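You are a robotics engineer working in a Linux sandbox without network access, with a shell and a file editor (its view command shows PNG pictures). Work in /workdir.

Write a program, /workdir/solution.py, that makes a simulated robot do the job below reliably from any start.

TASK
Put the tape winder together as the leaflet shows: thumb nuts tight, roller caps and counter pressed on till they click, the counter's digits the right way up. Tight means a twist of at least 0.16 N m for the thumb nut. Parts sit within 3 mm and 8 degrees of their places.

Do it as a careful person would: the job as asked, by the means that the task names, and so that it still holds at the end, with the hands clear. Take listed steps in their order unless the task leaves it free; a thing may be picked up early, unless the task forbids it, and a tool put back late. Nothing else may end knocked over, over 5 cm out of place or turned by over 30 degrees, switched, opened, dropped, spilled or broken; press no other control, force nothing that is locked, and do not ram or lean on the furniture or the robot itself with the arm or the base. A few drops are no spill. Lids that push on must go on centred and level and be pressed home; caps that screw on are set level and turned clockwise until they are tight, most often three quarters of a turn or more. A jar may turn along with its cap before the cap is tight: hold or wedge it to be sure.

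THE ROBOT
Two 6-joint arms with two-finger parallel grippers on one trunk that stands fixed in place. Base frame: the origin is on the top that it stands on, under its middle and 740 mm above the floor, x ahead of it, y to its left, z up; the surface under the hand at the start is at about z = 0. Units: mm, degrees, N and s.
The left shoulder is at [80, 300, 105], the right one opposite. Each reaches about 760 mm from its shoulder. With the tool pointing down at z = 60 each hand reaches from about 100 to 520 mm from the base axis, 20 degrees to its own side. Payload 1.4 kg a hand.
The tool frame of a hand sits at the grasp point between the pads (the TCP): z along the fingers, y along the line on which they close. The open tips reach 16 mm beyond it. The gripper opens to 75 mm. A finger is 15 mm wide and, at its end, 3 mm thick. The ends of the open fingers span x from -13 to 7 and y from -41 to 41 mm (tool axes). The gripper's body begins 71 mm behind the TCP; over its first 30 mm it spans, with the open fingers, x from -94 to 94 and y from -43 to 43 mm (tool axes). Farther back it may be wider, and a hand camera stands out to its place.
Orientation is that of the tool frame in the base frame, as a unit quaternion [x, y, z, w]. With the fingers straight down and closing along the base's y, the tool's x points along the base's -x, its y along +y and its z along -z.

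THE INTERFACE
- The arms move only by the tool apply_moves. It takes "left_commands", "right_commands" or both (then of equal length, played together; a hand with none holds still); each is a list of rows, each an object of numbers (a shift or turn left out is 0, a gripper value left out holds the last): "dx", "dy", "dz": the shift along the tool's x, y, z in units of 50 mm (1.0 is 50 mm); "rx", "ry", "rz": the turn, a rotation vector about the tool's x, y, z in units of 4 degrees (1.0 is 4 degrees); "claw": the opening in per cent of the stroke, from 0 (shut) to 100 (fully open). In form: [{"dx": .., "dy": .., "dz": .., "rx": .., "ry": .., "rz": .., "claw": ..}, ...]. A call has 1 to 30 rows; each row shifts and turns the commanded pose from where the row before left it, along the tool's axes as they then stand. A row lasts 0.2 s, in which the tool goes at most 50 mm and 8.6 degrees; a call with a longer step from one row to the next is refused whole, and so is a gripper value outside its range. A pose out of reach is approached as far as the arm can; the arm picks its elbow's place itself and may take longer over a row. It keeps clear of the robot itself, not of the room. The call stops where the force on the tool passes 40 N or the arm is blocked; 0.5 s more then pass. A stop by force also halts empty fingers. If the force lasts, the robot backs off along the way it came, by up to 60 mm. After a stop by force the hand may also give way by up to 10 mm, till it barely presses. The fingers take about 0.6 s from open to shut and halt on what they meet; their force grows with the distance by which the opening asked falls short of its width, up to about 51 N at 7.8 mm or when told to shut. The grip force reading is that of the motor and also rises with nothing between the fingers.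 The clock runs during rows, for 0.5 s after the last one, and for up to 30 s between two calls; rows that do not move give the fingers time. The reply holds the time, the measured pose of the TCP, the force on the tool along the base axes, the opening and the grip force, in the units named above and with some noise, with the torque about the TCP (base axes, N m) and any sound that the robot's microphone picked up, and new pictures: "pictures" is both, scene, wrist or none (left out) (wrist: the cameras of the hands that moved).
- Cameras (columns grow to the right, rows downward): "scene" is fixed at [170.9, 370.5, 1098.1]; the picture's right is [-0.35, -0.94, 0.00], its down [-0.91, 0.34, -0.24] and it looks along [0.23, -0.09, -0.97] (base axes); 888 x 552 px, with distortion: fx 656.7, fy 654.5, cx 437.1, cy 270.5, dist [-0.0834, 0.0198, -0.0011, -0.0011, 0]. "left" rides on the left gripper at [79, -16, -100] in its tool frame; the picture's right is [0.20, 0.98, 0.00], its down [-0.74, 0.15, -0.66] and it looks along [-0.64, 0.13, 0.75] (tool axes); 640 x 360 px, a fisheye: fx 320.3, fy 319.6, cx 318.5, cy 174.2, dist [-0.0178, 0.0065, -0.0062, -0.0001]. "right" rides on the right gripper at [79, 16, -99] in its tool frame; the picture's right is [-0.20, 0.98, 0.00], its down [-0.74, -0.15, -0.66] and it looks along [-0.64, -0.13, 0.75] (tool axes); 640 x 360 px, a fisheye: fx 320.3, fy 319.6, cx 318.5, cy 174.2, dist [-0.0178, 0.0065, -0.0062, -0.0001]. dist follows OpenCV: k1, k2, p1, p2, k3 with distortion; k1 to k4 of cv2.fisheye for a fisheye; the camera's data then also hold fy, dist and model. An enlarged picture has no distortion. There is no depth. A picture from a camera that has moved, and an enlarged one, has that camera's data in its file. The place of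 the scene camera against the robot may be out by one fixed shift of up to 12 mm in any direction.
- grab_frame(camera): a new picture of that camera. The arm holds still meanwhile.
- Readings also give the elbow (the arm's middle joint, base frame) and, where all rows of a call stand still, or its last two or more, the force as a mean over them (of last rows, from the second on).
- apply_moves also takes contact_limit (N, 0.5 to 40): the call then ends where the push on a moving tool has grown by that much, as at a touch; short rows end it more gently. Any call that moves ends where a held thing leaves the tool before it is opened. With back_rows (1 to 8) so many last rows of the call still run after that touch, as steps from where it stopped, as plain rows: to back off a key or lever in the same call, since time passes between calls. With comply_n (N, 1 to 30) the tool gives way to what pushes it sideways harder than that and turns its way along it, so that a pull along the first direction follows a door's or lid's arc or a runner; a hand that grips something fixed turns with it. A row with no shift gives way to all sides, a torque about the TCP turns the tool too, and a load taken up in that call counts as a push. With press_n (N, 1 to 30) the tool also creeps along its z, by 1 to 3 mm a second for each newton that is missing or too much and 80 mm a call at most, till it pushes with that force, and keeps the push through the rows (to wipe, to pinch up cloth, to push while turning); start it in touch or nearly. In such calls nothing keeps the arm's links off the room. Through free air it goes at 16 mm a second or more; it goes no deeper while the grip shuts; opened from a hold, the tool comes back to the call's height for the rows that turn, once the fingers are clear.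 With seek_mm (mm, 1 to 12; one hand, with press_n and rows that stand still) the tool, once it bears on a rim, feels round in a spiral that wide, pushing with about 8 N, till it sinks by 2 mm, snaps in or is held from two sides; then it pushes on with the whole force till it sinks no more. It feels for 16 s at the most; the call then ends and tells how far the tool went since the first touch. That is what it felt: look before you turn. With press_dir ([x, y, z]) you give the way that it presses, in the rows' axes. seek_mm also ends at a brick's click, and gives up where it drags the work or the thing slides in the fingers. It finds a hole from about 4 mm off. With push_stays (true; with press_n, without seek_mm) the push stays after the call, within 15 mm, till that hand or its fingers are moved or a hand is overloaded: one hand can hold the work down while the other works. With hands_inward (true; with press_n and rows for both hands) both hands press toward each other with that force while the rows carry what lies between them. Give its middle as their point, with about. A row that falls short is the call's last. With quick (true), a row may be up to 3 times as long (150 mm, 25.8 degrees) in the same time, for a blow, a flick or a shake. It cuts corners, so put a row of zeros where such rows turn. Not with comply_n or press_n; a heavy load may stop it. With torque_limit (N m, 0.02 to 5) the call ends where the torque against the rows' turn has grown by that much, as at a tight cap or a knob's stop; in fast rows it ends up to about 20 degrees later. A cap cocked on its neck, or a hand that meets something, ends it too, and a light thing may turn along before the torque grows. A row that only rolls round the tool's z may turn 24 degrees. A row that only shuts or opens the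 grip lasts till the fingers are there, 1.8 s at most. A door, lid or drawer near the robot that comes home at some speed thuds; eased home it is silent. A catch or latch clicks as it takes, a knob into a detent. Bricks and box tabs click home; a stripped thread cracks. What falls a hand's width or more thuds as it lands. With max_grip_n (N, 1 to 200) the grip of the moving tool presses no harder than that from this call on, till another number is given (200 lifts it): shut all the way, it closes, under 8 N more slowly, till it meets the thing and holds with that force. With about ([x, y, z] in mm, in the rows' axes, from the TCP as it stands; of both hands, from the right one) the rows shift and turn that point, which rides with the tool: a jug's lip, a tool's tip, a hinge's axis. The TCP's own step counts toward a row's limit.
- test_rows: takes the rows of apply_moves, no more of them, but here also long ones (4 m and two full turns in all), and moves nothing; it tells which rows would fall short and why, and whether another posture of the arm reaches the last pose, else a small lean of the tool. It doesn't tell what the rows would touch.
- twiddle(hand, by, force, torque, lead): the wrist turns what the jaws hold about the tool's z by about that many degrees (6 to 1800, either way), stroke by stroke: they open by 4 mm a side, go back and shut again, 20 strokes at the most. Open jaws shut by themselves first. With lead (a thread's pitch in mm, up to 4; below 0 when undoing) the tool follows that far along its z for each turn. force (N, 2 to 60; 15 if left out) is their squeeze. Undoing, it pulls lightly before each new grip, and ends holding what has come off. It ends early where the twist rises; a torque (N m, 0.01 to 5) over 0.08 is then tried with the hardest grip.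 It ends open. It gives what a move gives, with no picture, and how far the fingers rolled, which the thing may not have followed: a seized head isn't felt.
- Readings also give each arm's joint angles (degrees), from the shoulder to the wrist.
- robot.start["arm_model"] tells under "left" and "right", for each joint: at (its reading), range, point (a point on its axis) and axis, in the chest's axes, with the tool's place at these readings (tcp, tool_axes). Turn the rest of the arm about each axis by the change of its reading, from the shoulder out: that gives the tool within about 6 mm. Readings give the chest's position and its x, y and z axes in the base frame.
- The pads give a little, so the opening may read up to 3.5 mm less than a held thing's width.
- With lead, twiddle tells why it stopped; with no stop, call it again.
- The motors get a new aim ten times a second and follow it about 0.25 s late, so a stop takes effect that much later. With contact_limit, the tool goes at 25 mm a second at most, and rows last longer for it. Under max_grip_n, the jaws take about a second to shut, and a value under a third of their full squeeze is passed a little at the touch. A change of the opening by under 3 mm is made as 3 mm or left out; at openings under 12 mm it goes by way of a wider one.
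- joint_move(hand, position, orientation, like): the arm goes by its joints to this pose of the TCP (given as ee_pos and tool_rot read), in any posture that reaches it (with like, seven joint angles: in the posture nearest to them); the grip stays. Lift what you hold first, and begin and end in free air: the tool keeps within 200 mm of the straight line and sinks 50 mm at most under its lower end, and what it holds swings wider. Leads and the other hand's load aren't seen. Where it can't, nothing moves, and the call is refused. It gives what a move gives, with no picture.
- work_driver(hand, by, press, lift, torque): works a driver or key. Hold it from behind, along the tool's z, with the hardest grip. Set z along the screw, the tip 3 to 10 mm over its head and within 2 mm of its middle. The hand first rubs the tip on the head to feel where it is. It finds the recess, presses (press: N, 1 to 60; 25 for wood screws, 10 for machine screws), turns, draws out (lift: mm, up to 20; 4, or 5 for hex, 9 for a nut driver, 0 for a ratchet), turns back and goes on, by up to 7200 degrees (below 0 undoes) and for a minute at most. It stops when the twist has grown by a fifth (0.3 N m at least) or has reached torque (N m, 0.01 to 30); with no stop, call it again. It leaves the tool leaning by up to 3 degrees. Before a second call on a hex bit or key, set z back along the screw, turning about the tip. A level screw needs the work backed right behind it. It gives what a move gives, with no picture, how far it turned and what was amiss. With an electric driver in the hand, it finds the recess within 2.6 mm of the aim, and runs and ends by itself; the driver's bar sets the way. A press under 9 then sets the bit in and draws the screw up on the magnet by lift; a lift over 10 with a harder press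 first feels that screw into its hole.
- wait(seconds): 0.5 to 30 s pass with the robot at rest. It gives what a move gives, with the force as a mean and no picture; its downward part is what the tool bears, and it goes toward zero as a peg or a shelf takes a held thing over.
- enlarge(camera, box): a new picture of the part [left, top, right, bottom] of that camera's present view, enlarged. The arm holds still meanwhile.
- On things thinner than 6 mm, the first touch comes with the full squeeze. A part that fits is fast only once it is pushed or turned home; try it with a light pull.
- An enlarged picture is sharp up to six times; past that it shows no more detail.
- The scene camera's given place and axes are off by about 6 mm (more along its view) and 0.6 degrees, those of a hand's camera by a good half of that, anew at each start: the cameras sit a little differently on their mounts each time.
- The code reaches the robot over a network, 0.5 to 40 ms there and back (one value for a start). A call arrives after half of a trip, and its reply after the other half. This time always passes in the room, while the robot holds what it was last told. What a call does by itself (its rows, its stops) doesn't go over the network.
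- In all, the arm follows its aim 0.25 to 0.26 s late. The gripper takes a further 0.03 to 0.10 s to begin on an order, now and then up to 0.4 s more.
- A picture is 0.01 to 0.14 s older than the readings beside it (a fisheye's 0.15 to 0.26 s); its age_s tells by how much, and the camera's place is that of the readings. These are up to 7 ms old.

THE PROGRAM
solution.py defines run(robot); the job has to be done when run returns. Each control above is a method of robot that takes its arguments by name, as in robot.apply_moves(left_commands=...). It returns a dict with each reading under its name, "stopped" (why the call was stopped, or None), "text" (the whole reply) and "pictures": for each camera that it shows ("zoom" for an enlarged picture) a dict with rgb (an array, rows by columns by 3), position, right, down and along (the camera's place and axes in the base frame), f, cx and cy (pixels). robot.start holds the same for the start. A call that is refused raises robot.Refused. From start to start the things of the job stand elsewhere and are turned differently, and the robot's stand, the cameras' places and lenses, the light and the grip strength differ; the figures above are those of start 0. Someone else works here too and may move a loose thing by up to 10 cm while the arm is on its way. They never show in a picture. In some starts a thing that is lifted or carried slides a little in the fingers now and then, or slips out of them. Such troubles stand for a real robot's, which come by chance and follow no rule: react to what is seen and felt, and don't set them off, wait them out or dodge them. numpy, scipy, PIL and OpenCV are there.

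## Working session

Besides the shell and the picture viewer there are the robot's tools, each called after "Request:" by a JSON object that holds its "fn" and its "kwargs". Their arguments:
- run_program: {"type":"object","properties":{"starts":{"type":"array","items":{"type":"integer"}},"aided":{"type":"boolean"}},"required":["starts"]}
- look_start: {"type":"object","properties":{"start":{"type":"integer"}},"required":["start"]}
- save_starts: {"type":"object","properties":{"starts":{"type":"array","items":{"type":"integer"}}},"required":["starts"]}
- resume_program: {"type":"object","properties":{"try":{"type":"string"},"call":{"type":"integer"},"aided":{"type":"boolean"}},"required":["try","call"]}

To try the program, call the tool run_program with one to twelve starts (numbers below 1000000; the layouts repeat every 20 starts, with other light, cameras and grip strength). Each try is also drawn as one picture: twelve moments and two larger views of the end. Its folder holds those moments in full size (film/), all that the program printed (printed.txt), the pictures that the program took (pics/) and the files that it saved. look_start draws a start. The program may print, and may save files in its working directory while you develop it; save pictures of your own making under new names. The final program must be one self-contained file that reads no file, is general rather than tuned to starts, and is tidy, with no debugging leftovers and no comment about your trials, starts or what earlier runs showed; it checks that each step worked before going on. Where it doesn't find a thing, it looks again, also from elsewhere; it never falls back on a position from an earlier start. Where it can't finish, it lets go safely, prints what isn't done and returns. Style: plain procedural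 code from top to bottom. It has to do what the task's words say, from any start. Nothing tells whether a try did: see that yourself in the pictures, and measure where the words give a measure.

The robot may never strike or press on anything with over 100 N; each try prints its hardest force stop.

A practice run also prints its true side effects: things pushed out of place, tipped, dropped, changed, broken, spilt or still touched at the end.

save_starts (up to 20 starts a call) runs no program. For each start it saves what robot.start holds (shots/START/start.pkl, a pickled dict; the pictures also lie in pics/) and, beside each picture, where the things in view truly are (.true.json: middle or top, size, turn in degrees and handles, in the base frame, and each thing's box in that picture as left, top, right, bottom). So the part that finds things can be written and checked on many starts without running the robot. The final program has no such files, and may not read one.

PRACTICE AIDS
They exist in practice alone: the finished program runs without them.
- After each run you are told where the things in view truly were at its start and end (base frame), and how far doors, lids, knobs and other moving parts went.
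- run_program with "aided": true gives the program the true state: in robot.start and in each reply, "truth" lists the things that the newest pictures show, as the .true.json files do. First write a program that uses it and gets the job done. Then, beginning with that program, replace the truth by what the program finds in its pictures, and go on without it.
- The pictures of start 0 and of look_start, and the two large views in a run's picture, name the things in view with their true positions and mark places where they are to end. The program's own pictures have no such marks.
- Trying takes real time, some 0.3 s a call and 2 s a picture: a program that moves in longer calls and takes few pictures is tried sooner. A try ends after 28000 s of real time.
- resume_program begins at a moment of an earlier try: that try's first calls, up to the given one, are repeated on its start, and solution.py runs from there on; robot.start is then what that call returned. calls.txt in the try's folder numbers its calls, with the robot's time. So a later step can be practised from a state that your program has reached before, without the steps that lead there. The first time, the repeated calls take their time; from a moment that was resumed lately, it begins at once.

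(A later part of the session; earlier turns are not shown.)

Request:
{"fn": "run_program", "kwargs": {"starts": [9,10,12,13]}}

```text
start 9: the program ran to its end; ended at 639 s after 403 calls; force stops 0; side effects: none; picture: runs/030_start9/film.png
truly, at the start (base frame, mm): winder base middle [447.0, 295.0, 34.0], turned -138.0 degrees; lower flange middle [778.0, 445.0, 14.0], turned -135.0 degrees; lower flange middle [693.0, 361.0, 14.0], turned -135.0 degrees; full roll middle [701.0, 539.0, 14.0], turned -135.0 degrees; upper flange middle [375.0, 42.0, 12.0], turned -135.0 degrees; empty core middle [647.0, 484.0, 14.0], turned -135.0 degrees; crank flange middle [290.0, -42.0, 12.0], turned -135.0 degrees; guide roller middle [331.0, 120.0, 16.0], turned -135.0 degrees; guide roller middle [293.0, 82.0, 16.0], turned -135.0 degrees; guide roller middle [255.0, 44.0, 16.0], turned -135.0 degrees; thumb nut middle [170.0, 47.0, 13.0], turned 135.0 degrees; thumb nut middle [214.0, 3.0, 13.0], turned 135.0 degrees; roller cap middle [287.0, 164.0, 11.0], turned 135.0 degrees; roller cap middle [249.0, 126.0, 11.0], turned 135.0 degrees; roller cap middle [211.0, 88.0, 11.0], turned 135.0 degrees; counter middle [595.0, 433.0, 23.0], turned -135.0 degrees
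truly, at the end (base frame, mm): winder base middle [447.0, 295.0, 34.0], turned -138.0 degrees; lower flange middle [784.0, 447.0, 14.0], turned -134.0 degrees; lower flange middle [524.0, 337.0, 28.0], turned -150.0 degrees; full roll middle [701.0, 538.0, 14.0], turned -135.0 degrees; upper flange middle [375.0, 42.0, 12.0], turned -135.0 degrees; empty core middle [646.0, 483.0, 14.0], turned -135.0 degrees; crank flange middle [290.0, -42.0, 12.0], turned -135.0 degrees; guide roller middle [331.0, 120.0, 16.0], turned -135.0 degrees; guide roller middle [293.0, 82.0, 16.0], turned -135.0 degrees; guide roller middle [255.0, 44.0, 16.0], turned -135.0 degrees; thumb nut middle [170.0, 47.0, 13.0], turned 135.0 degrees; thumb nut middle [214.0, 3.0, 13.0], turned 135.0 degrees; roller cap middle [287.0, 164.0, 11.0], turned 135.0 degrees; roller cap middle [249.0, 126.0, 11.0], turned 135.0 degrees; roller cap middle [211.0, 88.0, 11.0], turned 135.0 degrees; counter middle [467.0, 272.0, 33.0], turned -138.0 degrees
Trying again: the counter was not seen in the fingers
Trying again: a place is out of reach
Trying again: a place is out of reach
Trying again: a place is out of reach
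Trying again: the lower flange was not where it had been
Trying again: the lower flange was not where it had been
Trying again: the lower flange was not where it had been
Trying again: the lower flange was not where it had been
Trying again: the lower flange was not where it had been
Trying again: there is no way to take the lower flange
Trying again: the lower flange was not where it had been
Trying again: the lower flange was not where it had been
Giving up: the lower flange could not be fitted
Not done: lower flange, empty core, full roll, upper flange, crank flange, thumb nut, thumb nut, guide roller, guide roller, guide roller, roller cap, roller cap, roller cap

start 10: the program ran to its end; ended at 719 s after 478 calls; force stops 4, the hardest at 40 N; side effects: none; picture: runs/030_start10/film.png
truly, at the start (base frame, mm): winder base middle [419.0, 243.0, 34.0], turned -135.0 degrees; lower flange middle [742.0, 410.0, 14.0], turned -135.0 degrees; lower flange middle [658.0, 325.0, 14.0], turned -135.0 degrees; full roll middle [666.0, 503.0, 14.0], turned -135.0 degrees; upper flange middle [346.0, -8.0, 12.0], turned -137.0 degrees; empty core middle [612.0, 449.0, 14.0], turned -135.0 degrees; crank flange middle [259.0, -90.0, 12.0], turned -137.0 degrees; guide roller middle [305.0, 71.0, 16.0], turned -137.0 degrees; guide roller middle [265.0, 34.0, 16.0], turned -137.0 degrees; guide roller middle [226.0, -3.0, 16.0], turned -137.0 degrees; thumb nut middle [141.0, 2.0, 13.0], turned 133.0 degrees; thumb nut middle [184.0, -43.0, 13.0], turned 133.0 degrees; roller cap middle [262.0, 116.0, 11.0], turned 133.0 degrees; roller cap middle [223.0, 79.0, 11.0], turned 133.0 degrees; roller cap middle [184.0, 42.0, 11.0], turned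 133.0 degrees; counter middle [560.0, 397.0, 23.0], turned -135.0 degrees
truly, at the end (base frame, mm): winder base middle [419.0, 243.0, 34.0], turned -135.0 degrees; lower flange middle [371.0, 169.0, 28.0], turned -166.0 degrees; lower flange middle [494.0, 290.0, 28.0], turned -111.0 degrees; full roll middle [494.0, 290.0, 31.0], turned 138.0 degrees; upper flange middle [493.0, 290.0, 49.0], turned -92.0 degrees; empty core middle [371.0, 169.0, 31.0], turned -172.0 degrees; crank flange middle [371.0, 169.0, 49.0], turned -135.0 degrees; guide roller middle [305.0, 71.0, 16.0], turned -137.0 degrees; guide roller middle [265.0, 34.0, 16.0], turned -137.0 degrees; guide roller middle [226.0, -3.0, 16.0], turned -137.0 degrees; thumb nut middle [141.0, 2.0, 13.0], turned 133.0 degrees; thumb nut middle [184.0, -43.0, 13.0], turned 133.0 degrees; roller cap middle [262.0, 116.0, 11.0], turned 133.0 degrees; roller cap middle [223.0, 79.0, 11.0], turned 133.0 degrees; roller cap middle [184.0, 42.0, 11.0], turned 133.0 degrees; counter middle [440.0, 222.0, 33.0], turned -135.0 degrees
Trying again: stopped in row 2 (left hand): the force on the tool passed its limit at 40 N (the readings are from after the stop); the commanded pose is now the measured one
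Trying again: stopped in row 2 (left hand): the force on the tool passed its limit at 40 N (the readings are from after the stop); the commanded pose is now the measured one
Trying again: stopped in row 2 (left hand): the force on the tool passed its limit at 40 N (the readings are from after the stop); the commanded pose is now the measured one
Trying again: the lower flange was not where it had been
Trying again: the crank flange was not seen at its place
Trying again: the hand cannot rise there
Trying again: the hand cannot rise there
Trying again: the hand cannot rise there
Trying again: the hand cannot rise there
Trying again: the hand cannot rise there
Trying again: the hand cannot rise there
Trying again: the hand cannot rise there
Giving up: the crank flange could not be fitted
Not done: crank flange, thumb nut, thumb nut, guide roller, guide roller, guide roller, roller cap, roller cap, roller cap

start 12: the program ran to its end; ended at 482 s after 305 calls; force stops 0; side effects: none; picture: runs/030_start12/film.png
truly, at the start (base frame, mm): winder base middle [430.0, 302.0, 34.0], turned -134.0 degrees; lower flange middle [778.0, 445.0, 14.0], turned -135.0 degrees; lower flange middle [693.0, 361.0, 14.0], turned -135.0 degrees; full roll middle [701.0, 539.0, 14.0], turned -135.0 degrees; upper flange middle [375.0, 42.0, 12.0], turned -135.0 degrees; empty core middle [647.0, 484.0, 14.0], turned -135.0 degrees; crank flange middle [290.0, -42.0, 12.0], turned -135.0 degrees; guide roller middle [331.0, 120.0, 16.0], turned -135.0 degrees; guide roller middle [293.0, 82.0, 16.0], turned -135.0 degrees; guide roller middle [255.0, 44.0, 16.0], turned -135.0 degrees; thumb nut middle [170.0, 47.0, 13.0], turned 135.0 degrees; thumb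 nut middle [214.0, 3.0, 13.0], turned 135.0 degrees; roller cap middle [287.0, 164.0, 11.0], turned 135.0 degrees; roller cap middle [249.0, 126.0, 11.0], turned 135.0 degrees; roller cap middle [211.0, 88.0, 11.0], turned 135.0 degrees; counter middle [595.0, 433.0, 23.0], turned -135.0 degrees
truly, at the end (base frame, mm): winder base middle [430.0, 302.0, 34.0], turned -134.0 degrees; lower flange middle [597.0, 372.0, 20.0], turned -140.0 degrees; lower flange middle [503.0, 350.0, 28.0], turned -140.0 degrees; full roll middle [670.0, 530.0, 14.0], turned -137.0 degrees; upper flange middle [375.0, 42.0, 12.0], turned -135.0 degrees; empty core middle [614.0, 478.0, 14.0], turned -137.0 degrees; crank flange middle [290.0, -42.0, 12.0], turned -135.0 degrees; guide roller middle [331.0, 120.0, 16.0], turned -135.0 degrees; guide roller middle [293.0, 82.0, 16.0], turned -135.0 degrees; guide roller middle [255.0, 44.0, 16.0], turned -135.0 degrees; thumb nut middle [170.0, 47.0, 13.0], turned 135.0 degrees; thumb nut middle [214.0, 3.0, 13.0], turned 135.0 degrees; roller cap middle [287.0, 164.0, 11.0], turned 135.0 degrees; roller cap middle [249.0, 126.0, 11.0], turned 135.0 degrees; counter middle [451.0, 281.0, 33.0], turned -134.0 degrees; roller tray middle [290.0, 42.0, 6.0], turned -135.0 degrees
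Trying again: the lower flange was not where it had been
Trying again: the lower flange was not where it had been
Trying again: the lower flange was not where it had been
Trying again: stopped in row 7 (left hand): the held thing left the tool; the commanded pose is now the measured one
Trying again: the lower flange was not where it had been
Trying again: the hand cannot rise there
Trying again: the hand cannot rise there
Trying again: the hand cannot rise there
Giving up: the lower flange could not be fitted
Not done: lower flange, empty core, full roll, upper flange, crank flange, thumb nut, thumb nut, guide roller, guide roller, guide roller, roller cap, roller cap, roller cap

start 13: the program ran to its end; ended at 1761 s after 930 calls; force stops 0; side effects: none; picture: runs/030_start13/film.png
truly, at the start (base frame, mm): winder base middle [418.0, 322.0, 34.0], turned -133.0 degrees; lower flange middle [742.0, 481.0, 14.0], turned -135.0 degrees; lower flange middle [658.0, 396.0, 14.0], turned -135.0 degrees; full roll middle [666.0, 574.0, 14.0], turned -135.0 degrees; upper flange middle [330.0, 75.0, 12.0], turned -138.0 degrees; empty core middle [612.0, 520.0, 14.0], turned -135.0 degrees; crank flange middle [241.0, -5.0, 12.0], turned -138.0 degrees; guide roller middle [291.0, 155.0, 16.0], turned -138.0 degrees; guide roller middle [250.0, 119.0, 16.0], turned -138.0 degrees; guide roller middle [210.0, 83.0, 16.0], turned -138.0 degrees; thumb nut middle [126.0, 90.0, 13.0], turned 132.0 degrees; thumb nut middle [167.0, 44.0, 13.0], turned 132.0 degrees; roller cap middle [249.0, 201.0, 11.0], turned 132.0 degrees; roller cap middle [209.0, 165.0, 11.0], turned 132.0 degrees; roller cap middle [169.0, 129.0, 11.0], turned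 132.0 degrees; counter middle [560.0, 468.0, 23.0], turned -135.0 degrees
truly, at the end (base frame, mm): winder base middle [417.0, 322.0, 34.0], turned -133.0 degrees; lower flange middle [374.0, 246.0, 28.0], turned -142.0 degrees; lower flange middle [491.0, 372.0, 28.0], turned -158.0 degrees; full roll middle [491.0, 372.0, 31.0], turned 142.0 degrees; upper flange middle [490.0, 371.0, 49.0], turned -90.0 degrees; empty core middle [373.0, 246.0, 31.0], turned -170.0 degrees; crank flange middle [374.0, 245.0, 49.0], turned -134.0 degrees; guide roller middle [332.0, 315.0, 30.0], turned -97.0 degrees; guide roller middle [416.0, 407.0, 30.0], turned -75.0 degrees; guide roller middle [387.0, 349.0, 30.0], turned -71.0 degrees; thumb nut middle [490.0, 372.0, 67.0], turned -132.0 degrees; thumb nut middle [374.0, 245.0, 67.0], turned -171.0 degrees; roller cap middle [417.0, 407.0, 50.0], turned -170.0 degrees; roller cap middle [388.0, 349.0, 50.0], turned -158.0 degrees; counter middle [439.0, 302.0, 33.0], turned -133.0 degrees; roller tray middle [245.0, 80.0, 6.0], turned -138.0 degrees
Trying again: the hand cannot rise there
Trying again: the hand cannot rise there
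Trying again: the hand cannot rise there
Trying again: the hand cannot rise there
Trying again: the hand cannot rise there
Trying again: the hand cannot rise there
Trying again: the hand cannot rise there
Trying again: the hand cannot rise there
Giving up: the roller cap could not be fitted
Not done: roller cap
```

```bash
cd /workdir; ls; wc -l src/*.py; cat L; cat b.sh
```

```text
L
b.sh
dev
pics
runs
shots
solution.py
src
src_v1
start0
   53 src/dbg.py
  355 src/p1.py
  350 src/p2.py
  157 src/p3.py
  118 src/p4.py
   84 src/p5.py
  310 src/p6.py
   84 src/p7.py
  148 src/p8.py
    4 src/t0.py
    8 src/t1.py
   15 src/t2.py
   34 src/t3.py
   24 src/t4.py
   27 src/t5.py
   21 src/t6.py
   25 src/t7.py
   27 src/t8.py
   15 src/t9.py
 1859 total
#!/bin/bash
d=$(ls -d /workdir/runs/$1* | tail -1); grep -v '\] held\|\] base \[\|found\|loose' $d/log.txt | sed 's/np.float64//g' | cut -c1-220
cd /workdir; cat src/p?.py src/$1.py src/dbg.py > solution.py
```

```bash
cd /workdir; cat src/p1.py src/p2.py
```

```text
"""Puts the tape winder together with the left arm, guided by its hand camera.

Poses are 4x4 matrices in the robot's base frame; lengths are in mm, angles in degrees.
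"""
from functools import lru_cache
from types import SimpleNamespace

import cv2
import numpy as np
from scipy.optimize import least_squares
from scipy.spatial import ConvexHull
from scipy.spatial.transform import Rotation

S = SimpleNamespace()


class Trouble(Exception):
    """A step did not work."""


class Stop(Trouble):
    """The robot ended a move early."""


def note(*words):
    pass


# ---------------------------------------------------------------- poses

def shift(x, y, z):
    T = np.eye(4)
    T[:3, 3] = x, y, z
    return T


def turn(axis, angle):
    c, s = np.cos(np.radians(angle)), np.sin(np.radians(angle))
    i, j = (axis + 1) % 3, (axis + 2) % 3
    T = np.eye(4)
    T[i, i], T[i, j], T[j, i], T[j, j] = c, -s, s, c
    return T


def twist(x):
    T = shift(*x[:3])
    T[:3, :3] = cv2.Rodrigues(np.radians(np.array(x[3:], float)))[0]
    return T


def untwist(T):
    return np.r_[T[:3, 3], Rotation.from_matrix(T[:3, :3]).as_rotvec(degrees=True)]


def inv(T):
    return np.linalg.inv(T)


def apply(T, points):
    return np.asarray(points, float) @ T[:3, :3].T + T[:3, 3]


def wrap(angle):
    return (angle + 180) % 360 - 180


def angle_between(A, B):
    return np.linalg.norm(untwist(inv(A) @ B)[3:])


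def heading(v):
    return np.degrees(np.arctan2(v[1], v[0]))


def lean(T):
    return np.degrees(np.arccos(np.clip(T[2, 2], -1, 1)))


def upright(T):
    return shift(*T[:3, 3]) @ turn(2, heading(T[:3, 0]))


def apart(A, B):
    return np.hypot(*(A[:2, 3] - B[:2, 3]))


# ---------------------------------------------------------------- the arm's model

SHOULDER = np.array([60, 300, 105.1])
DOWN = np.diag([-1.0, 1, -1, 1])
JOINT_ZERO = np.array([0, 0, 90, 90, 90, 0])
JOINT_LOW = np.array([-140, -80, 21, -80, 10, -112])
JOINT_HIGH = np.array([140, 110, 168, 79, 170, 112])
LINKS = [shift(*SHOULDER), shift(20, 0, 0), shift(0, 0, 264), shift(245, 0, 60), shift(0, 0, -74), np.eye(4)]
AXES = [(2, -1), (1, 1), (1, 1), (1, 1), (0, 1), (2, 1)]
FLANGE_TO_TOOL = shift(-44, 0, -166.3) @ DOWN
MASSES = [(1, 1.4, (0, 0, 132)), (2, 1.0, (122, 0, 30)), (2, 0.6, (245, 0, 60)), (5, 1.2, (-6, 0, -46))]


def link_poses(q):
    T, poses = np.eye(4), []
    for link, (axis, sign), angle in zip(LINKS, AXES, q - JOINT_ZERO):
        T = T @ link @ turn(axis, sign * angle)
        poses.append(T)
    return poses


def forward(q):
    return link_poses(q)[-1] @ FLANGE_TO_TOOL


def inverse(T):
    """The joint angles for a pose of the tool, or None if it is too far."""
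    wrist = T @ inv(FLANGE_TO_TOOL)
    q1 = -heading(wrist[:3, 3] - SHOULDER)
    wrist = turn(2, q1) @ shift(*-SHOULDER) @ wrist
    pitch = np.degrees(np.arctan2(wrist[0, 2], wrist[2, 2]))
    q5 = np.degrees(np.arcsin(np.clip(-wrist[1, 2], -1, 1)))
    q6 = np.degrees(np.arctan2(wrist[1, 0], wrist[1, 1]))
    x, _, z = wrist[:3, 3] - (20, 0, 0) + 74 * turn(1, pitch)[:3, 2]
    span, upper, fore = np.hypot(x, z), 264, np.hypot(245, 60)
    if not 50 < span < upper + fore:
        return None
    q2 = np.degrees(np.arctan2(x, z) - np.arccos((upper**2 + span**2 - fore**2) / (2 * upper * span)))
    q3 = 180 - np.degrees(np.arccos((upper**2 + fore**2 - span**2) / (2 * upper * fore)) + np.arctan2(245, 60))
    return np.array([q1, q2, q3, pitch - q2 - q3, q5, q6]) + JOINT_ZERO


def joint_torques(q, pushes):
    """The torques (N m) on the joints from forces (N) at points on the links."""
    poses, torques = link_poses(q), np.zeros(6)
    axes = np.array([sign * T[:3, axis] for T, (axis, sign) in zip(poses, AXES)])
    origins = np.array([T[:3, 3] for T in poses])
    for link, force, point in pushes:
        moments = np.cross(apply(poses[link], point) - origins, force) / 1000
        torques[:link + 1] += (moments * axes).sum(1)[:link + 1]
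    return torques


def weights(q):
    return joint_torques(q, [(link, (0, 0, -9.81 * mass), point) for link, mass, point in MASSES])


def true_pose(q):
    """Where the tool truly is at these joint readings."""
    return forward(q + S.offset + S.flex * weights(q))


def readings_for(T):
    """The joint readings at which the tool is truly at T, or None if the arm cannot go there."""
    q = inverse(T)
    if q is None or (q < JOINT_LOW).any() or (q > JOINT_HIGH).any():
        return None
    q = q - S.offset - S.flex * weights(q - S.offset - S.flex * weights(q))
    return q if q[2] > JOINT_LOW[2] - 4 and q[3] < JOINT_HIGH[3] + 2 else None


def hand_pose(point, yaw, tilt, side=0):
    """The tool at a point, facing along yaw, with its fingers tilted that way from straight down."""
    return shift(*point) @ turn(2, yaw) @ turn(0, side) @ turn(1, -tilt) @ DOWN


def bearing(point):
    return heading(point[:2] - SHOULDER[:2])


def radius(point):
    return np.hypot(*(point[:2] - SHOULDER[:2]))


def polar(angle, distance, z):
    return np.array([SHOULDER[0] + distance * np.cos(np.radians(angle)),
                     SHOULDER[1] + distance * np.sin(np.radians(angle)), z])


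# ---------------------------------------------------------------- shapes

def ring(x, y, z, r):
    """Points along an edge, each with the edge's direction."""
    count = int(np.clip(4 * r, 16, 72))
    a = np.arange(count) * 2 * np.pi / count
    return np.c_[x + r * np.cos(a), y + r * np.sin(a), np.full(count, z), -np.sin(a), np.cos(a), np.zeros(count)]


def line(p, q, count):
    p, q = np.array(p, float), np.array(q, float)
    along = (np.arange(count)[:, None] + 1) / (count + 1)
    return np.c_[p + along * (q - p), np.tile((q - p) / np.linalg.norm(q - p), (count, 1))]


def rectangle(x, y, z, half_x, half_y, count):
    c = [(x + i * half_x, y + j * half_y, z) for i, j in ((-1, -1), (1, -1), (1, 1), (-1, 1))]
    return np.vstack([line(c[i - 1], c[i], count) for i in range(4)])


def solid(points):
    """The planes round the convex hull of the points."""
    return np.unique(ConvexHull(points).equations.round(5), axis=0)


def box(x, y, half_x, half_y, z0, z1):
    return solid([(x + i * half_x, y + j * half_y, z) for i in (-1, 1) for j in (-1, 1) for z in (z0, z1)])


def shape(edges=(), rods=(), solids=()):
    """A shape has sharp edges, round rods whose outline depends on the view, and solids that hide things."""
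    return SimpleNamespace(edges=list(edges), rods=list(rods), solids=list(solids))


def rod(p, q, r, count):
    return np.c_[line(p, q, count), np.full(count, r)]


def post(x, y, r, z0, z1):
    return rod((x, y, z0), (x, y, z1), r, int(min(z1 - z0, 16)))


def turned(profile, x=0, y=0, skip=None):
    """A round shape from the (radius, height) corners of its profile, from the bottom up."""
    form = shape([ring(x, y, z, r) for i, (r, z) in enumerate(profile) if i != skip])
    a = np.arange(20) * np.pi / 10
    for (r0, z0), (r1, z1) in zip(profile, profile[1:]):
        if z1 > z0:
            form.solids.append(solid([(x + r * np.cos(t), y + r * np.sin(t), z)
                                      for r, z in ((r0, z0), (r1, z1)) for t in a]))
        if r0 == r1 and z1 > z0 + 4:
            form.rods.append(post(x, y, r0, z0, z1))
    return form


def rounded_box(half_x, half_y, height, r, count):
    corners = np.array([(i * (half_x - r), j * (half_y - r), z) for i in (-1, 1) for j in (-1, 1) for z in (r, height - r)])
    ways = np.array([(i, j, k) for i in (-1, 0, 1) for j in (-1, 0, 1) for k in (-1, 0, 1) if i or j or k])
    ways = ways / np.linalg.norm(ways, axis=1, keepdims=True)
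    planes = np.c_[ways, -(corners @ ways.T).max(0) - r]
    rods = [rod(p, q, r, count) for p in corners for q in corners if (q >= p).all() and (q - p > 15).sum() == (q > p).sum() == 1]
    return shape([], rods, [planes])


def outline(form, eye):
    """All edges of a shape, with the sides of its rods as seen from the eye."""
    edges = list(form.edges)
    if form.rods:
        points, along, r = np.hsplit(np.vstack(form.rods), [3, 6])
        to_eye = np.cross(np.cross(along, eye - points), along)
        distance = np.maximum(np.linalg.norm(to_eye, axis=1, keepdims=True), r)
        aside = np.cross(along, to_eye) * np.sqrt(1 - (r / distance)**2)
        edges += [np.c_[points + r / distance * (to_eye * r / distance + side * aside), along] for side in (-1, 1)]
    return np.vstack(edges)


def outer_points(form):
    return outline(form, np.array([600, 400, 800]))[:, :3]


def hidden(points, eye, solids, grow):
    """Which points lie behind one of the solids, grown by a margin, as seen from the eye."""
    result = np.zeros(len(points), bool)
    for planes in solids:
        a = points @ planes[:, :3].T + planes[:, 3] - grow
        b = planes[:, :3] @ eye + planes[:, 3] - grow
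        t = a / np.where(a == b, 1e-9, a - b)
        enter = np.where(a > 0, np.where(b > 0, 2, t), 0).max(1)
        leave = np.where(b > 0, t, 1).min(1)
        result |= leave > enter
    return result


def distance_to(points, solids):
    """A lower bound of each point's distance from the solids."""
    return np.min([(points @ planes[:, :3].T + planes[:, 3]).max(1) for planes in solids], axis=0)


SPINDLES = [(-86, 20), (86, 20)]
PINS = [(-62, -58), (0, -40), (62, -58)]
SOCKET = (0, 31)
KNOB = (37, 0)


def base_shape():
    form = rounded_box(135, 80, 14, 2.7, 36)
    for x, y in SPINDLES:
        form.edges += [ring(x, y, 17.1, 13.85), ring(x, y, 57.5, 5), ring(x, y, 67.1, 3)]
        form.rods += [post(x, y, 5, 19, 56), post(x, y, 4, 60, 66)]
        form.solids += turned([(5, 14), (5, 57.5), (4, 57.5), (4, 66.5)], x, y).solids
    for x, y in PINS:
        form.edges += [ring(x, y, 17.1, 6.9), ring(x, y, 51.9, 1.8)]
        form.rods += [post(x, y, 3, 19, 41), post(x, y, 3, 42, 50.5)]
        form.solids += turned([(3, 14), (3, 51)], x, y).solids
    for z in (14, 21.85):
        form.edges += [rectangle(*SOCKET, z, 24.55, 20.85, 10), rectangle(*SOCKET, z, 20.5, 16.8, 10)]
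    for side in (-1, 1):
        form.solids += [box(side * 22.5, SOCKET[1], 2, 20.85, 13, 21.85),
                        box(0, SOCKET[1] + side * 18.8, 24.5, 2.05, 13, 21.85)]
    return form


@lru_cache(64)
def finger_shape(gap):
    """The two fingers in the tool's frame."""
    corners = np.array([(7, 0, 16), (7.25, 2.8, 17.2), (7.5, 7.7, -11.1), (7.7, 25, -53), (-5.8, 0, 16),
                        (-43.6, 1.8, -27.6), (-5.8, 2.8, 17.2), (-30, 7.7, -11.1), (7.5, 1, -11.1),
                        (7.7, 3, -53), (-62, 3, -53), (-62, 25, -53)])
    form = shape()
    for side in (-1, 1):
        c = corners * (1, side, 1) + (0, side * gap / 2, 0)
        form.edges += [line(c[1], c[2], 14), line(c[2], c[3], 16), line(c[0], c[1], 3)]
        if gap > (30 if side > 0 else 60):
            form.edges += [line(c[4], c[5], 16), line(c[0], c[4], 6)]
        form.solids += [solid(c[[0, 1, 2, 4, 6, 7, 8]]), solid(c[[2, 3, 5, 7, 8, 9, 10, 11]])]
    return form


def counter_shape():
    form = rounded_box(20, 16, 34.1, 2.3, 20)
    form.edges += [rectangle(0, -6.5, 34.2, 17.1, 7.5, 16), ring(10.1, 8.5, 34.1, 4.1)]
    form.solids += turned([(4.1, 33), (4.1, 36.5)], 10.1, 8.5).solids
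    return form


def flange_shape(height):
    return turned([(45, 0), (45, 3), (12, 3), (12, height), (5.4, height)])


def crank_shape():
    form, knob = flange_shape(16), turned([(5, 3), (5, 14), (3, 16)], *KNOB)
    return shape(form.edges + knob.edges, form.rods + knob.rods, form.solids + knob.solids)


def kind(form, reach, height, grip_z, squeeze, colour, patch, keyed=False):
    """A kind of part: how far it spreads and how high it is, at what height and how hard the fingertips take it,
    its colour at a patch of points on its upper side, and whether it matters which way it faces."""
    return SimpleNamespace(form=form, reach=reach, height=height, grip_z=grip_z, squeeze=squeeze,
                           colour=np.array(colour, float), patch=patch[:, :3], keyed=keyed)


KINDS = {
    'counter': kind(counter_shape(), 26, 37, 14, 40, (150, 150, 148), rectangle(-6, 9, 34, 9, 3, 5), True),
    'lower flange': kind(flange_shape(20), 45, 20, 6.5, 30, (155, 155, 150), ring(0, 0, 3, 38)),
    'full roll': kind(turned([(29, 0), (29, 20), (14.55, 20), (12.65, 20)]), 29, 20, 6, 20, (42, 42, 42),
                      ring(0, 0, 20, 23)),
    'empty core': kind(turned([(17, 0), (17, 20), (12.6, 20)]), 17, 20, 5, 10, (165, 115, 70), ring(0, 0, 20, 15)),
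    'upper flange': kind(flange_shape(16), 45, 16, 5.5, 30, (35, 70, 150), ring(0, 0, 3, 30)),
    'crank flange': kind(crank_shape(), 45, 16, 5.5, 30, (160, 35, 30), ring(0, 0, 3, 26), True),
    'thumb nut': kind(turned([(8.2, 0), (8.2, 6.9), (15, 6.9), (15, 16), (13, 18)]), 15, 18, 6, 20, (48, 48, 48),
                      ring(0, 0, 18, 9)),
    'guide roller': kind(turned([(10, 0), (10, 24), (3.43, 24)]), 10, 24, 7, 20, (205, 205, 195), ring(0, 0, 24, 7)),
    'roller cap': kind(turned([(7.8, 0.63), (8, 1.5), (8, 12), (6, 14)], skip=1), 8, 14, 3, 35, (205, 170, 35),
                       ring(0, 0, 14, 4)),
}
BASE = base_shape()
PLATE_COLOUR = np.array([72.0, 105, 85])
TRAY_FLOOR, RIM_HEIGHT, PLATE_HEIGHT = 4, 12, 14
THREAD_PITCH, TIGHT = 1.25, 0.4


# ---------------------------------------------------------------- moving

FRICTION = np.array([0.3, 0.6, 0.55, 0.55, 0.45, 0.4])
BACKLASH = np.array([0.17, 0.09, 0.02, 0.02, 0.07, 0.05])
STIFFNESS = np.array([1.4, 1.4, 1.4, 0.175, 0.175, 0.175])
RUN_UP = np.array([0.6, 0.6, 0, 1.1, 0, 0])
ROW_UNITS = np.repeat([50, 4], 3)
ROW_GRAIN = np.repeat([0.1, 0.02], 3)
CAMERA_CORNERS = [(x, y, z) for x, z in ((95, -84), (63, -113), (111, -103), (79, -132)) for y in (-42, 10)]
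BODY_CORNERS = [(x, y, z) for x in (-94, 10) for y in (-45, 45) for z in (-71, -130)]
HAND_SOLIDS = [solid(CAMERA_CORNERS), solid(BODY_CORNERS), box(40, -16, 40, 12, -130, -105)]


def take_in(reply):
    """Keeps a reply's readings, less the backlash that the motors have taken up."""
    q = np.delete(reply['left_joint angles'], 2)
    finer = forward(q)
    finer[:3, 3] = reply['left_ee_pos']
    if q[2] > 35:
        q = inverse(finer)
    S.q = q if S.aim is None else q - BACKLASH * np.clip((S.aim - q) / FRICTION, -1, 1)
    S.tool = true_pose(S.q)
    S.gap = reply['left_finger_gap']
    S.clicked |= 'snap' in reply['text']
    S.reply = reply


def row_towards(T):
    """The row that takes the commanded pose to T, in the finest steps that the robot takes."""
    x = np.round(untwist(inv(S.command) @ T) / ROW_GRAIN) * ROW_GRAIN
    S.command = S.command @ twist(x)
    return dict(zip(('dx', 'dy', 'dz', 'rx', 'ry', 'rz'), (x / ROW_UNITS).tolist()))


def command(aims, step=25, **options):
    """Leads the commanded joint angles through the aims, in rows of at most step mm."""
    rows = []
    for aim in aims:
        length = max(np.linalg.norm((forward(aim) - forward(S.aim))[:3, 3]), 3 * np.abs(aim - S.aim).sum())
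        rows += [row_towards(forward(q)) for q in np.linspace(S.aim, aim, int(length / step) + 2)[1:]]
        S.aim = aim
    for first in range(0, len(rows), 30):
        take_in(S.robot.apply_moves(left_commands=rows[first:first + 30], **options))
        if S.reply['stopped']:
            S.aim, S.command = S.q, forward(S.q)
            raise Stop(S.reply['stopped'])


def steer(goals, step=25, pause=True, push=None, **options):
    """Takes the joints through the goals, leading each by its friction, and by what it needs for the fingertips to
    push with a force."""
    aims, last = [], S.q
    for goal in goals:
        ways, last = goal - last, goal
        aim = goal + (FRICTION + BACKLASH) * np.clip(ways / 0.25, -1, 1)
        aims += [aim if push is None else aim + lead_for(goal, push, (0, 0, 16))] * (1 + pause)
    command(aims + aims[-1:] * (not pause), step, **options)


def anchor():
    """Gives the commanded pose anew, since rows are relative and stops shift it."""
    T = forward(S.aim)
    try:
        take_in(S.robot.joint_move(hand='left', position=T[:3, 3].tolist(), like=np.insert(S.aim, 2, 0).tolist(),
                                   orientation=Rotation.from_matrix(T[:3, :3]).as_quat().tolist()))
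        S.command = T
    except S.robot.Refused:
        note('REFUSED')
        pass


def lead_for(q, force, point):
    """How far the soft joints must be led for a point of the tool to push with a force."""
    return joint_torques(q, [(5, force, apply(FLANGE_TO_TOOL, point))]) / STIFFNESS


def set_claw(gap, force=200):
    """Opens or shuts the fingers to a gap."""
    row = {'claw': float(np.clip(gap / 75 * 100, 0, 100))}
    take_in(S.robot.apply_moves(left_commands=[row, {'dx': 0}], max_grip_n=force))


def need(T):
    q = readings_for(T)
    if q is None:
        raise Trouble('a place is out of reach')
    return q


def room_between(T, points, solids, thing):
    """How far a body at T, given by its outer points and its solids, stays from a thing."""
    to_thing = inv(thing.pose) @ T
    return min(distance_to(apply(to_thing, points), thing.form.solids).min(),
               distance_to(apply(inv(to_thing), outer_points(thing.form)[::2]), solids).min())


def clearance(T, gap, but=None):
    """How far the hand at T stays from the table and from the known things. The fingers, whose place is known
    better, may come closer."""
    corners, fingers = np.array(CAMERA_CORNERS + BODY_CORNERS), finger_shape(round(gap))
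    room = apply(T, corners)[:, 2].min() - RIM_HEIGHT
    for thing in S.things:
        if thing is not S.held and thing is not but:
            if apart(thing.pose, T) < thing.reach + 190:
                room = min(room, room_between(T, corners, HAND_SOLIDS, thing))
            if apart(thing.pose, T) < thing.reach + 100:
                room = min(room, 3 * room_between(T, outer_points(fingers), fingers.solids, thing))
    return room


def way_clearance(T):
    """How far the hand at T and what it holds stay from everything."""
    room = clearance(T, S.gap)
    if S.held:
        pose, points = T @ S.grip, outer_points(S.held.form)[::2]
        room = min([room, apply(pose, points)[:, 2].min() - RIM_HEIGHT] +
                   [room_between(pose, points, S.held.form.solids, thing) for thing in S.things
                    if thing is not S.held and apart(thing.pose, pose) < thing.reach + 90])
    return room


def raised(T, z):
    """The readings for T lifted to a height, and drawn in towards the shoulder as far as that needs."""
    for inward in range(0, 300, 10):
        point = polar(bearing(T[:3, 3]), radius(T[:3, 3]) - inward, max(z, T[2, 3]))
        q = readings_for(shift(*(point - T[:3, 3])) @ T)
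        if q is not None:
            return q
    raise Trouble('the hand cannot rise there')


def travel(T):
    """Moves the tool through free air to about T, over whatever is in the way."""
    goal = need(T)
    margin = min(22, way_clearance(S.tool) - 1, way_clearance(T) - 1)
    for z in (None, 70, 90, 110, 130, 160, 200):
        stops = [S.q] + [raised(P, z) for P in (S.tool, T) if z and P[2, 3] < z] + [goal]
        way = [q for a, b in zip(stops, stops[1:]) for q in np.linspace(a, b, int(np.abs(b - a).max() / 2.5) + 2)[1:]]
        if all(way_clearance(true_pose(q)) > margin for q in way):
            break
    steer(stops[1:])
    anchor()


# ---------------------------------------------------------------- seeing

def project(picture, points):
    """The pixels of points that are given in the base frame."""
    x, y, z = np.moveaxis(apply(picture.view, points), -1, 0)
    if picture.dist is None:
        scale = 1 / np.maximum(z, 1e-3)
    else:
        r = np.hypot(x, y) + 1e-9
        angle = np.arctan2(r, z)
        scale = angle * np.polyval(np.r_[picture.dist[::-1], 1], np.minimum(angle**2, 1.7)) / r
    return np.stack([picture.fx * x * scale + picture.cx, picture.fy * y * scale + picture.cy], -1)


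def sample(image, pixels):
    flat = pixels.reshape(-1, 2).astype(np.float32)
    grid = np.resize(flat, (len(flat) // 1000 + 1, 1000, 2))
    values = cv2.remap(image, grid, None, cv2.INTER_LINEAR, borderMode=cv2.BORDER_REPLICATE)
    return values.reshape(-1, image.shape[2])[:len(flat)].reshape(pixels.shape[:-1] + (-1,))


def in_frame(picture, pixels, margin=4):
    return ((pixels > margin) & (pixels < np.array(picture.image.shape[1::-1]) - 1 - margin)).all(-1)


def place_camera(picture, tool):
    picture.tool = tool
    picture.view = inv(tool @ S.mount)
    picture.eye = (tool @ S.mount)[:3, 3]
    return picture


def as_picture(data):
    picture = SimpleNamespace(image=cv2.GaussianBlur(data['rgb'].astype(np.float32), (0, 0), 0.7),
                              fx=data['f'], fy=data.get('fy', data['f']), cx=data['cx'], cy=data['cy'],
                              dist=data.get('dist'), q=S.q, fingers=finger_shape(round(S.gap, 1)))
    return place_camera(picture, S.tool)


def box_picture(left, top, right, bottom):
    return as_picture(S.robot.enlarge(camera='left', box=[float(left), float(top), float(right), float(bottom)])
                      ['pictures']['zoom'])


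def wide_picture():
    return box_picture(110, 0, 530, 150)


def close_picture(points, margin=12):
    """An enlarged picture that shows these points."""
    pixels = project(place_camera(S.lens, S.tool), points)
    middle = np.clip((pixels.min(0) + pixels.max(0)) / 2, (60, 30), (580, 330))
    half = np.clip(np.abs(pixels - middle).max(0) + margin, 45, 190)
    return box_picture(*np.maximum(middle - half, 0), *np.minimum(middle + half, (640, 360)))


def unhidden(picture, points, but=None):
    """Which points are hidden neither by the fingers nor by a known thing."""
    to_tool = inv(picture.tool)
    free = ~hidden(apply(to_tool, points), apply(to_tool, picture.eye), picture.fingers.solids,
                   0.3 if but is S.held else 1.5)
    for thing in S.things:
        pose = picture.tool @ S.grip if thing is S.held else thing.pose
        if thing is not but and np.linalg.norm(pose[:3, 3] - points.mean(0)) < 300:
            free &= ~hidden(apply(inv(pose), points), apply(inv(pose), picture.eye), thing.form.solids, 1.0)
    return free


def visible_edges(picture, thing, T):
    eye = apply(inv(T), picture.eye)
    edges = outline(thing.form, eye)
    edges = edges[in_frame(picture, project(picture, apply(T, edges[:, :3])))]
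    edges = edges[~hidden(edges[:, :3], eye, thing.form.solids, -0.3)]
    return edges[unhidden(picture, apply(T, edges[:, :3]), thing)] if len(edges) else edges


def edge_pixels(picture, T, edges):
    """The pixels of edge points, and the unit normals of the edges there."""
    pixels = project(picture, apply(T, edges[..., :3]))
    along = project(picture, apply(T, edges[..., :3] + 0.05 * edges[..., 3:])) - pixels
    along /= np.linalg.norm(along, axis=-1, keepdims=True) + 1e-12
    return pixels, along[..., ::-1] * (1, -1)


def steps_across(picture, pixels, normals, reach):
    """Where the picture has steps along each normal, and how clear they are."""
    offsets = np.arange(-reach - 1, reach + 1.01, 0.5)
    grid = pixels[:, None] + offsets[:, None] * normals[:, None]
    sideways = (normals[:, ::-1] * (-1, 1))[:, None]
    colours = sum(sample(picture.image, grid + k * sideways) for k in (-1.2, 0, 1.2)) / 3
    change = colours[:, 2:] - colours[:, :-2]
    size = np.sqrt(change.mean(2)**2 + 3 * change.var(2))
    before, here, after = size[:, :-2], size[:, 1:-1], size[:, 2:]
    where = offsets[2:-2] + 0.25 * (before - after) / np.minimum(before - 2 * here + after, -1e-6)
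    contrast = here / (0.03 * colours.mean(2)[:, 2:-2] + 1.2)
    peak = (here > before) & (here >= after)
    return peak * where, peak * contrast**2 / (contrast**2 + 2) * np.sqrt(np.minimum(contrast, 9))


def fit_edges(pictures, edges_of, expected, spread, reaches, T):
    """The pose near the expected one at which a shape's edges lie on the pictures' edges, and the share that do."""
    share = 0
    for reach in reaches:
        views = []
        for picture in pictures:
            edges = edges_of(picture, T)
            if len(edges):
                pixels, normals = edge_pixels(picture, T, edges)
                steps = steps_across(picture, pixels, normals, int(np.ceil(1.5 * reach)))
                views.append((picture, edges[:, :3], pixels, normals, *steps))
        if sum(len(view[1]) for view in views) < 12:
            return T, 0
        for turn_number in range(4):
            sigma = max(0.6 * reach * 0.8**turn_number, 0.6)
            H = np.diag(1 / np.square(spread))
            b = -H @ untwist(inv(expected) @ T)
            nudged = [T] + [T @ twist(0.01 * unit) for unit in np.eye(6)]
            hits = []
            for picture, points, pixels, normals, where, clear in views:
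                across = np.array([((project(picture, apply(P, points)) - pixels) * normals).sum(1) for P in nudged])
                J = (across[1:] - across[0]).T / 0.01
                misses = where - across[0][:, None]
                merit = clear * np.exp(-0.5 * (misses / sigma)**2)
                best = np.arange(len(points)), merit.argmax(1)
                weight = np.minimum(merit[best], 1) / (1 + (misses[best] / (0.6 * sigma))**2) / (2 * sigma**2)
                H += J.T @ (J * weight[:, None])
                b += J.T @ (weight * misses[best])
                hits.append((np.abs(misses[best]) < max(1.2, 0.6 * reach)) & (clear[best] > 0.4))
            T = T @ twist(np.linalg.solve(H, b))
            share = np.concatenate(hits).mean()
    return T, share


def swing_onto_edges(picture, thing, T, span):
    """Moves a pose across the view, by up to span degrees, to where its edges agree best with the picture."""
    edges = visible_edges(picture, thing, T)
    if not len(edges):
        return T
    normals = edge_pixels(picture, T, edges)[1]
    ticks = np.linspace(-span, span, 25)
    swings = [inv(picture.view) @ turn(0, a) @ turn(1, b) @ picture.view @ T for a in ticks for b in ticks]
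    pixels = np.array([project(picture, apply(P, edges[:, :3])) for P in swings])
    blur = np.clip(0.55 * picture.fx * np.radians(span / 12), 1.2, 4)
    agreement = sample(edge_directions(picture.image, blur), pixels) * -doubled(*normals.T)
    return swings[(agreement.sum(-1) * in_frame(picture, pixels)).sum(-1).argmax()]


def fit_thing(picture, thing, expected, spread, slack):
    """Fits a thing whose edges may lie up to slack mm from where they are expected. A doubtful fit is tried again
    from the best place within that slack."""
    distance = np.linalg.norm(picture.eye - expected[:3, 3])
    scale = picture.fx / distance

    def fit(start, slack):
        first, last = np.clip(slack * scale, 3, 45), max(2, 0.45 * scale)
        reaches = np.geomspace(first, last, 3 + int(first > 4 * last) + int(first > 8 * last))
        return fit_edges([picture], lambda picture, T: visible_edges(picture, thing, T), expected, spread, reaches, start)

    best = fit(expected, slack)
    if best[1] < 0.85:
        other = fit(swing_onto_edges(picture, thing, expected, np.degrees(1.5 * slack / distance)), 0.5 * slack)
        best = other if other[1] > best[1] + 0.03 else best
    return best


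def edge_directions(image, blur):
    """The direction of the edge at each pixel, as the cosine and sine of twice its angle; zero where there is none."""
    image = cv2.GaussianBlur(image, (0, 0), blur)
    gx, gy = cv2.Sobel(image, -1, 1, 0) / 8, cv2.Sobel(image, -1, 0, 1) / 8
    floor = 3 * ((0.02 * image.mean(2) + 1) / blur)**2
    doubled = np.dstack([(gy * gy - gx * gx).sum(2), (-2 * gx * gy).sum(2)])
    return doubled / ((gx * gx + gy * gy).sum(2) + floor)[..., None]


def doubled(x, y):
    return np.stack([x * x - y * y, 2 * x * y], -1)


def colour_gap(colours, wanted):
    """How unlike the wanted colour these are, with little weight on brightness; under 1 is alike."""
    ratio = np.log((colours * S.balance + 12) / (wanted + 12))
    return np.sqrt(ratio.var(-1) / 0.15**2 + (ratio.mean(-1) / 0.6)**2)


def view_from_above(picture, middle, half, z, step):
    """The picture laid out on a level plane round a middle: the plane's points, their colours, and which are seen."""
    ticks = np.arange(-half, half, step)
    points = np.stack(np.broadcast_arrays(middle[0] + ticks[None], middle[1] + ticks[:, None], z), -1)
    pixels = project(picture, points)
    return points, sample(picture.image, pixels), in_frame(picture, pixels)


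def middle_of_view(picture):
    ray = inv(picture.view)[:3, :3] @ (0, -0.4, 1)
    return picture.eye - ray * picture.eye[2] / ray[2]


def correlate(image, points, values, step):
    """For each cell, the mean of the image at the points round it, times their values."""
    cells = np.round(points[:, :2] / step).astype(int)
    half = np.abs(cells).max()
    kernel = np.zeros((2 * half + 1, 2 * half + 1), np.float32)
    np.add.at(kernel, (cells[:, 1] + half, cells[:, 0] + half), values / len(cells))
    return cv2.filter2D(image.astype(np.float32), -1, kernel, borderType=cv2.BORDER_CONSTANT)
```

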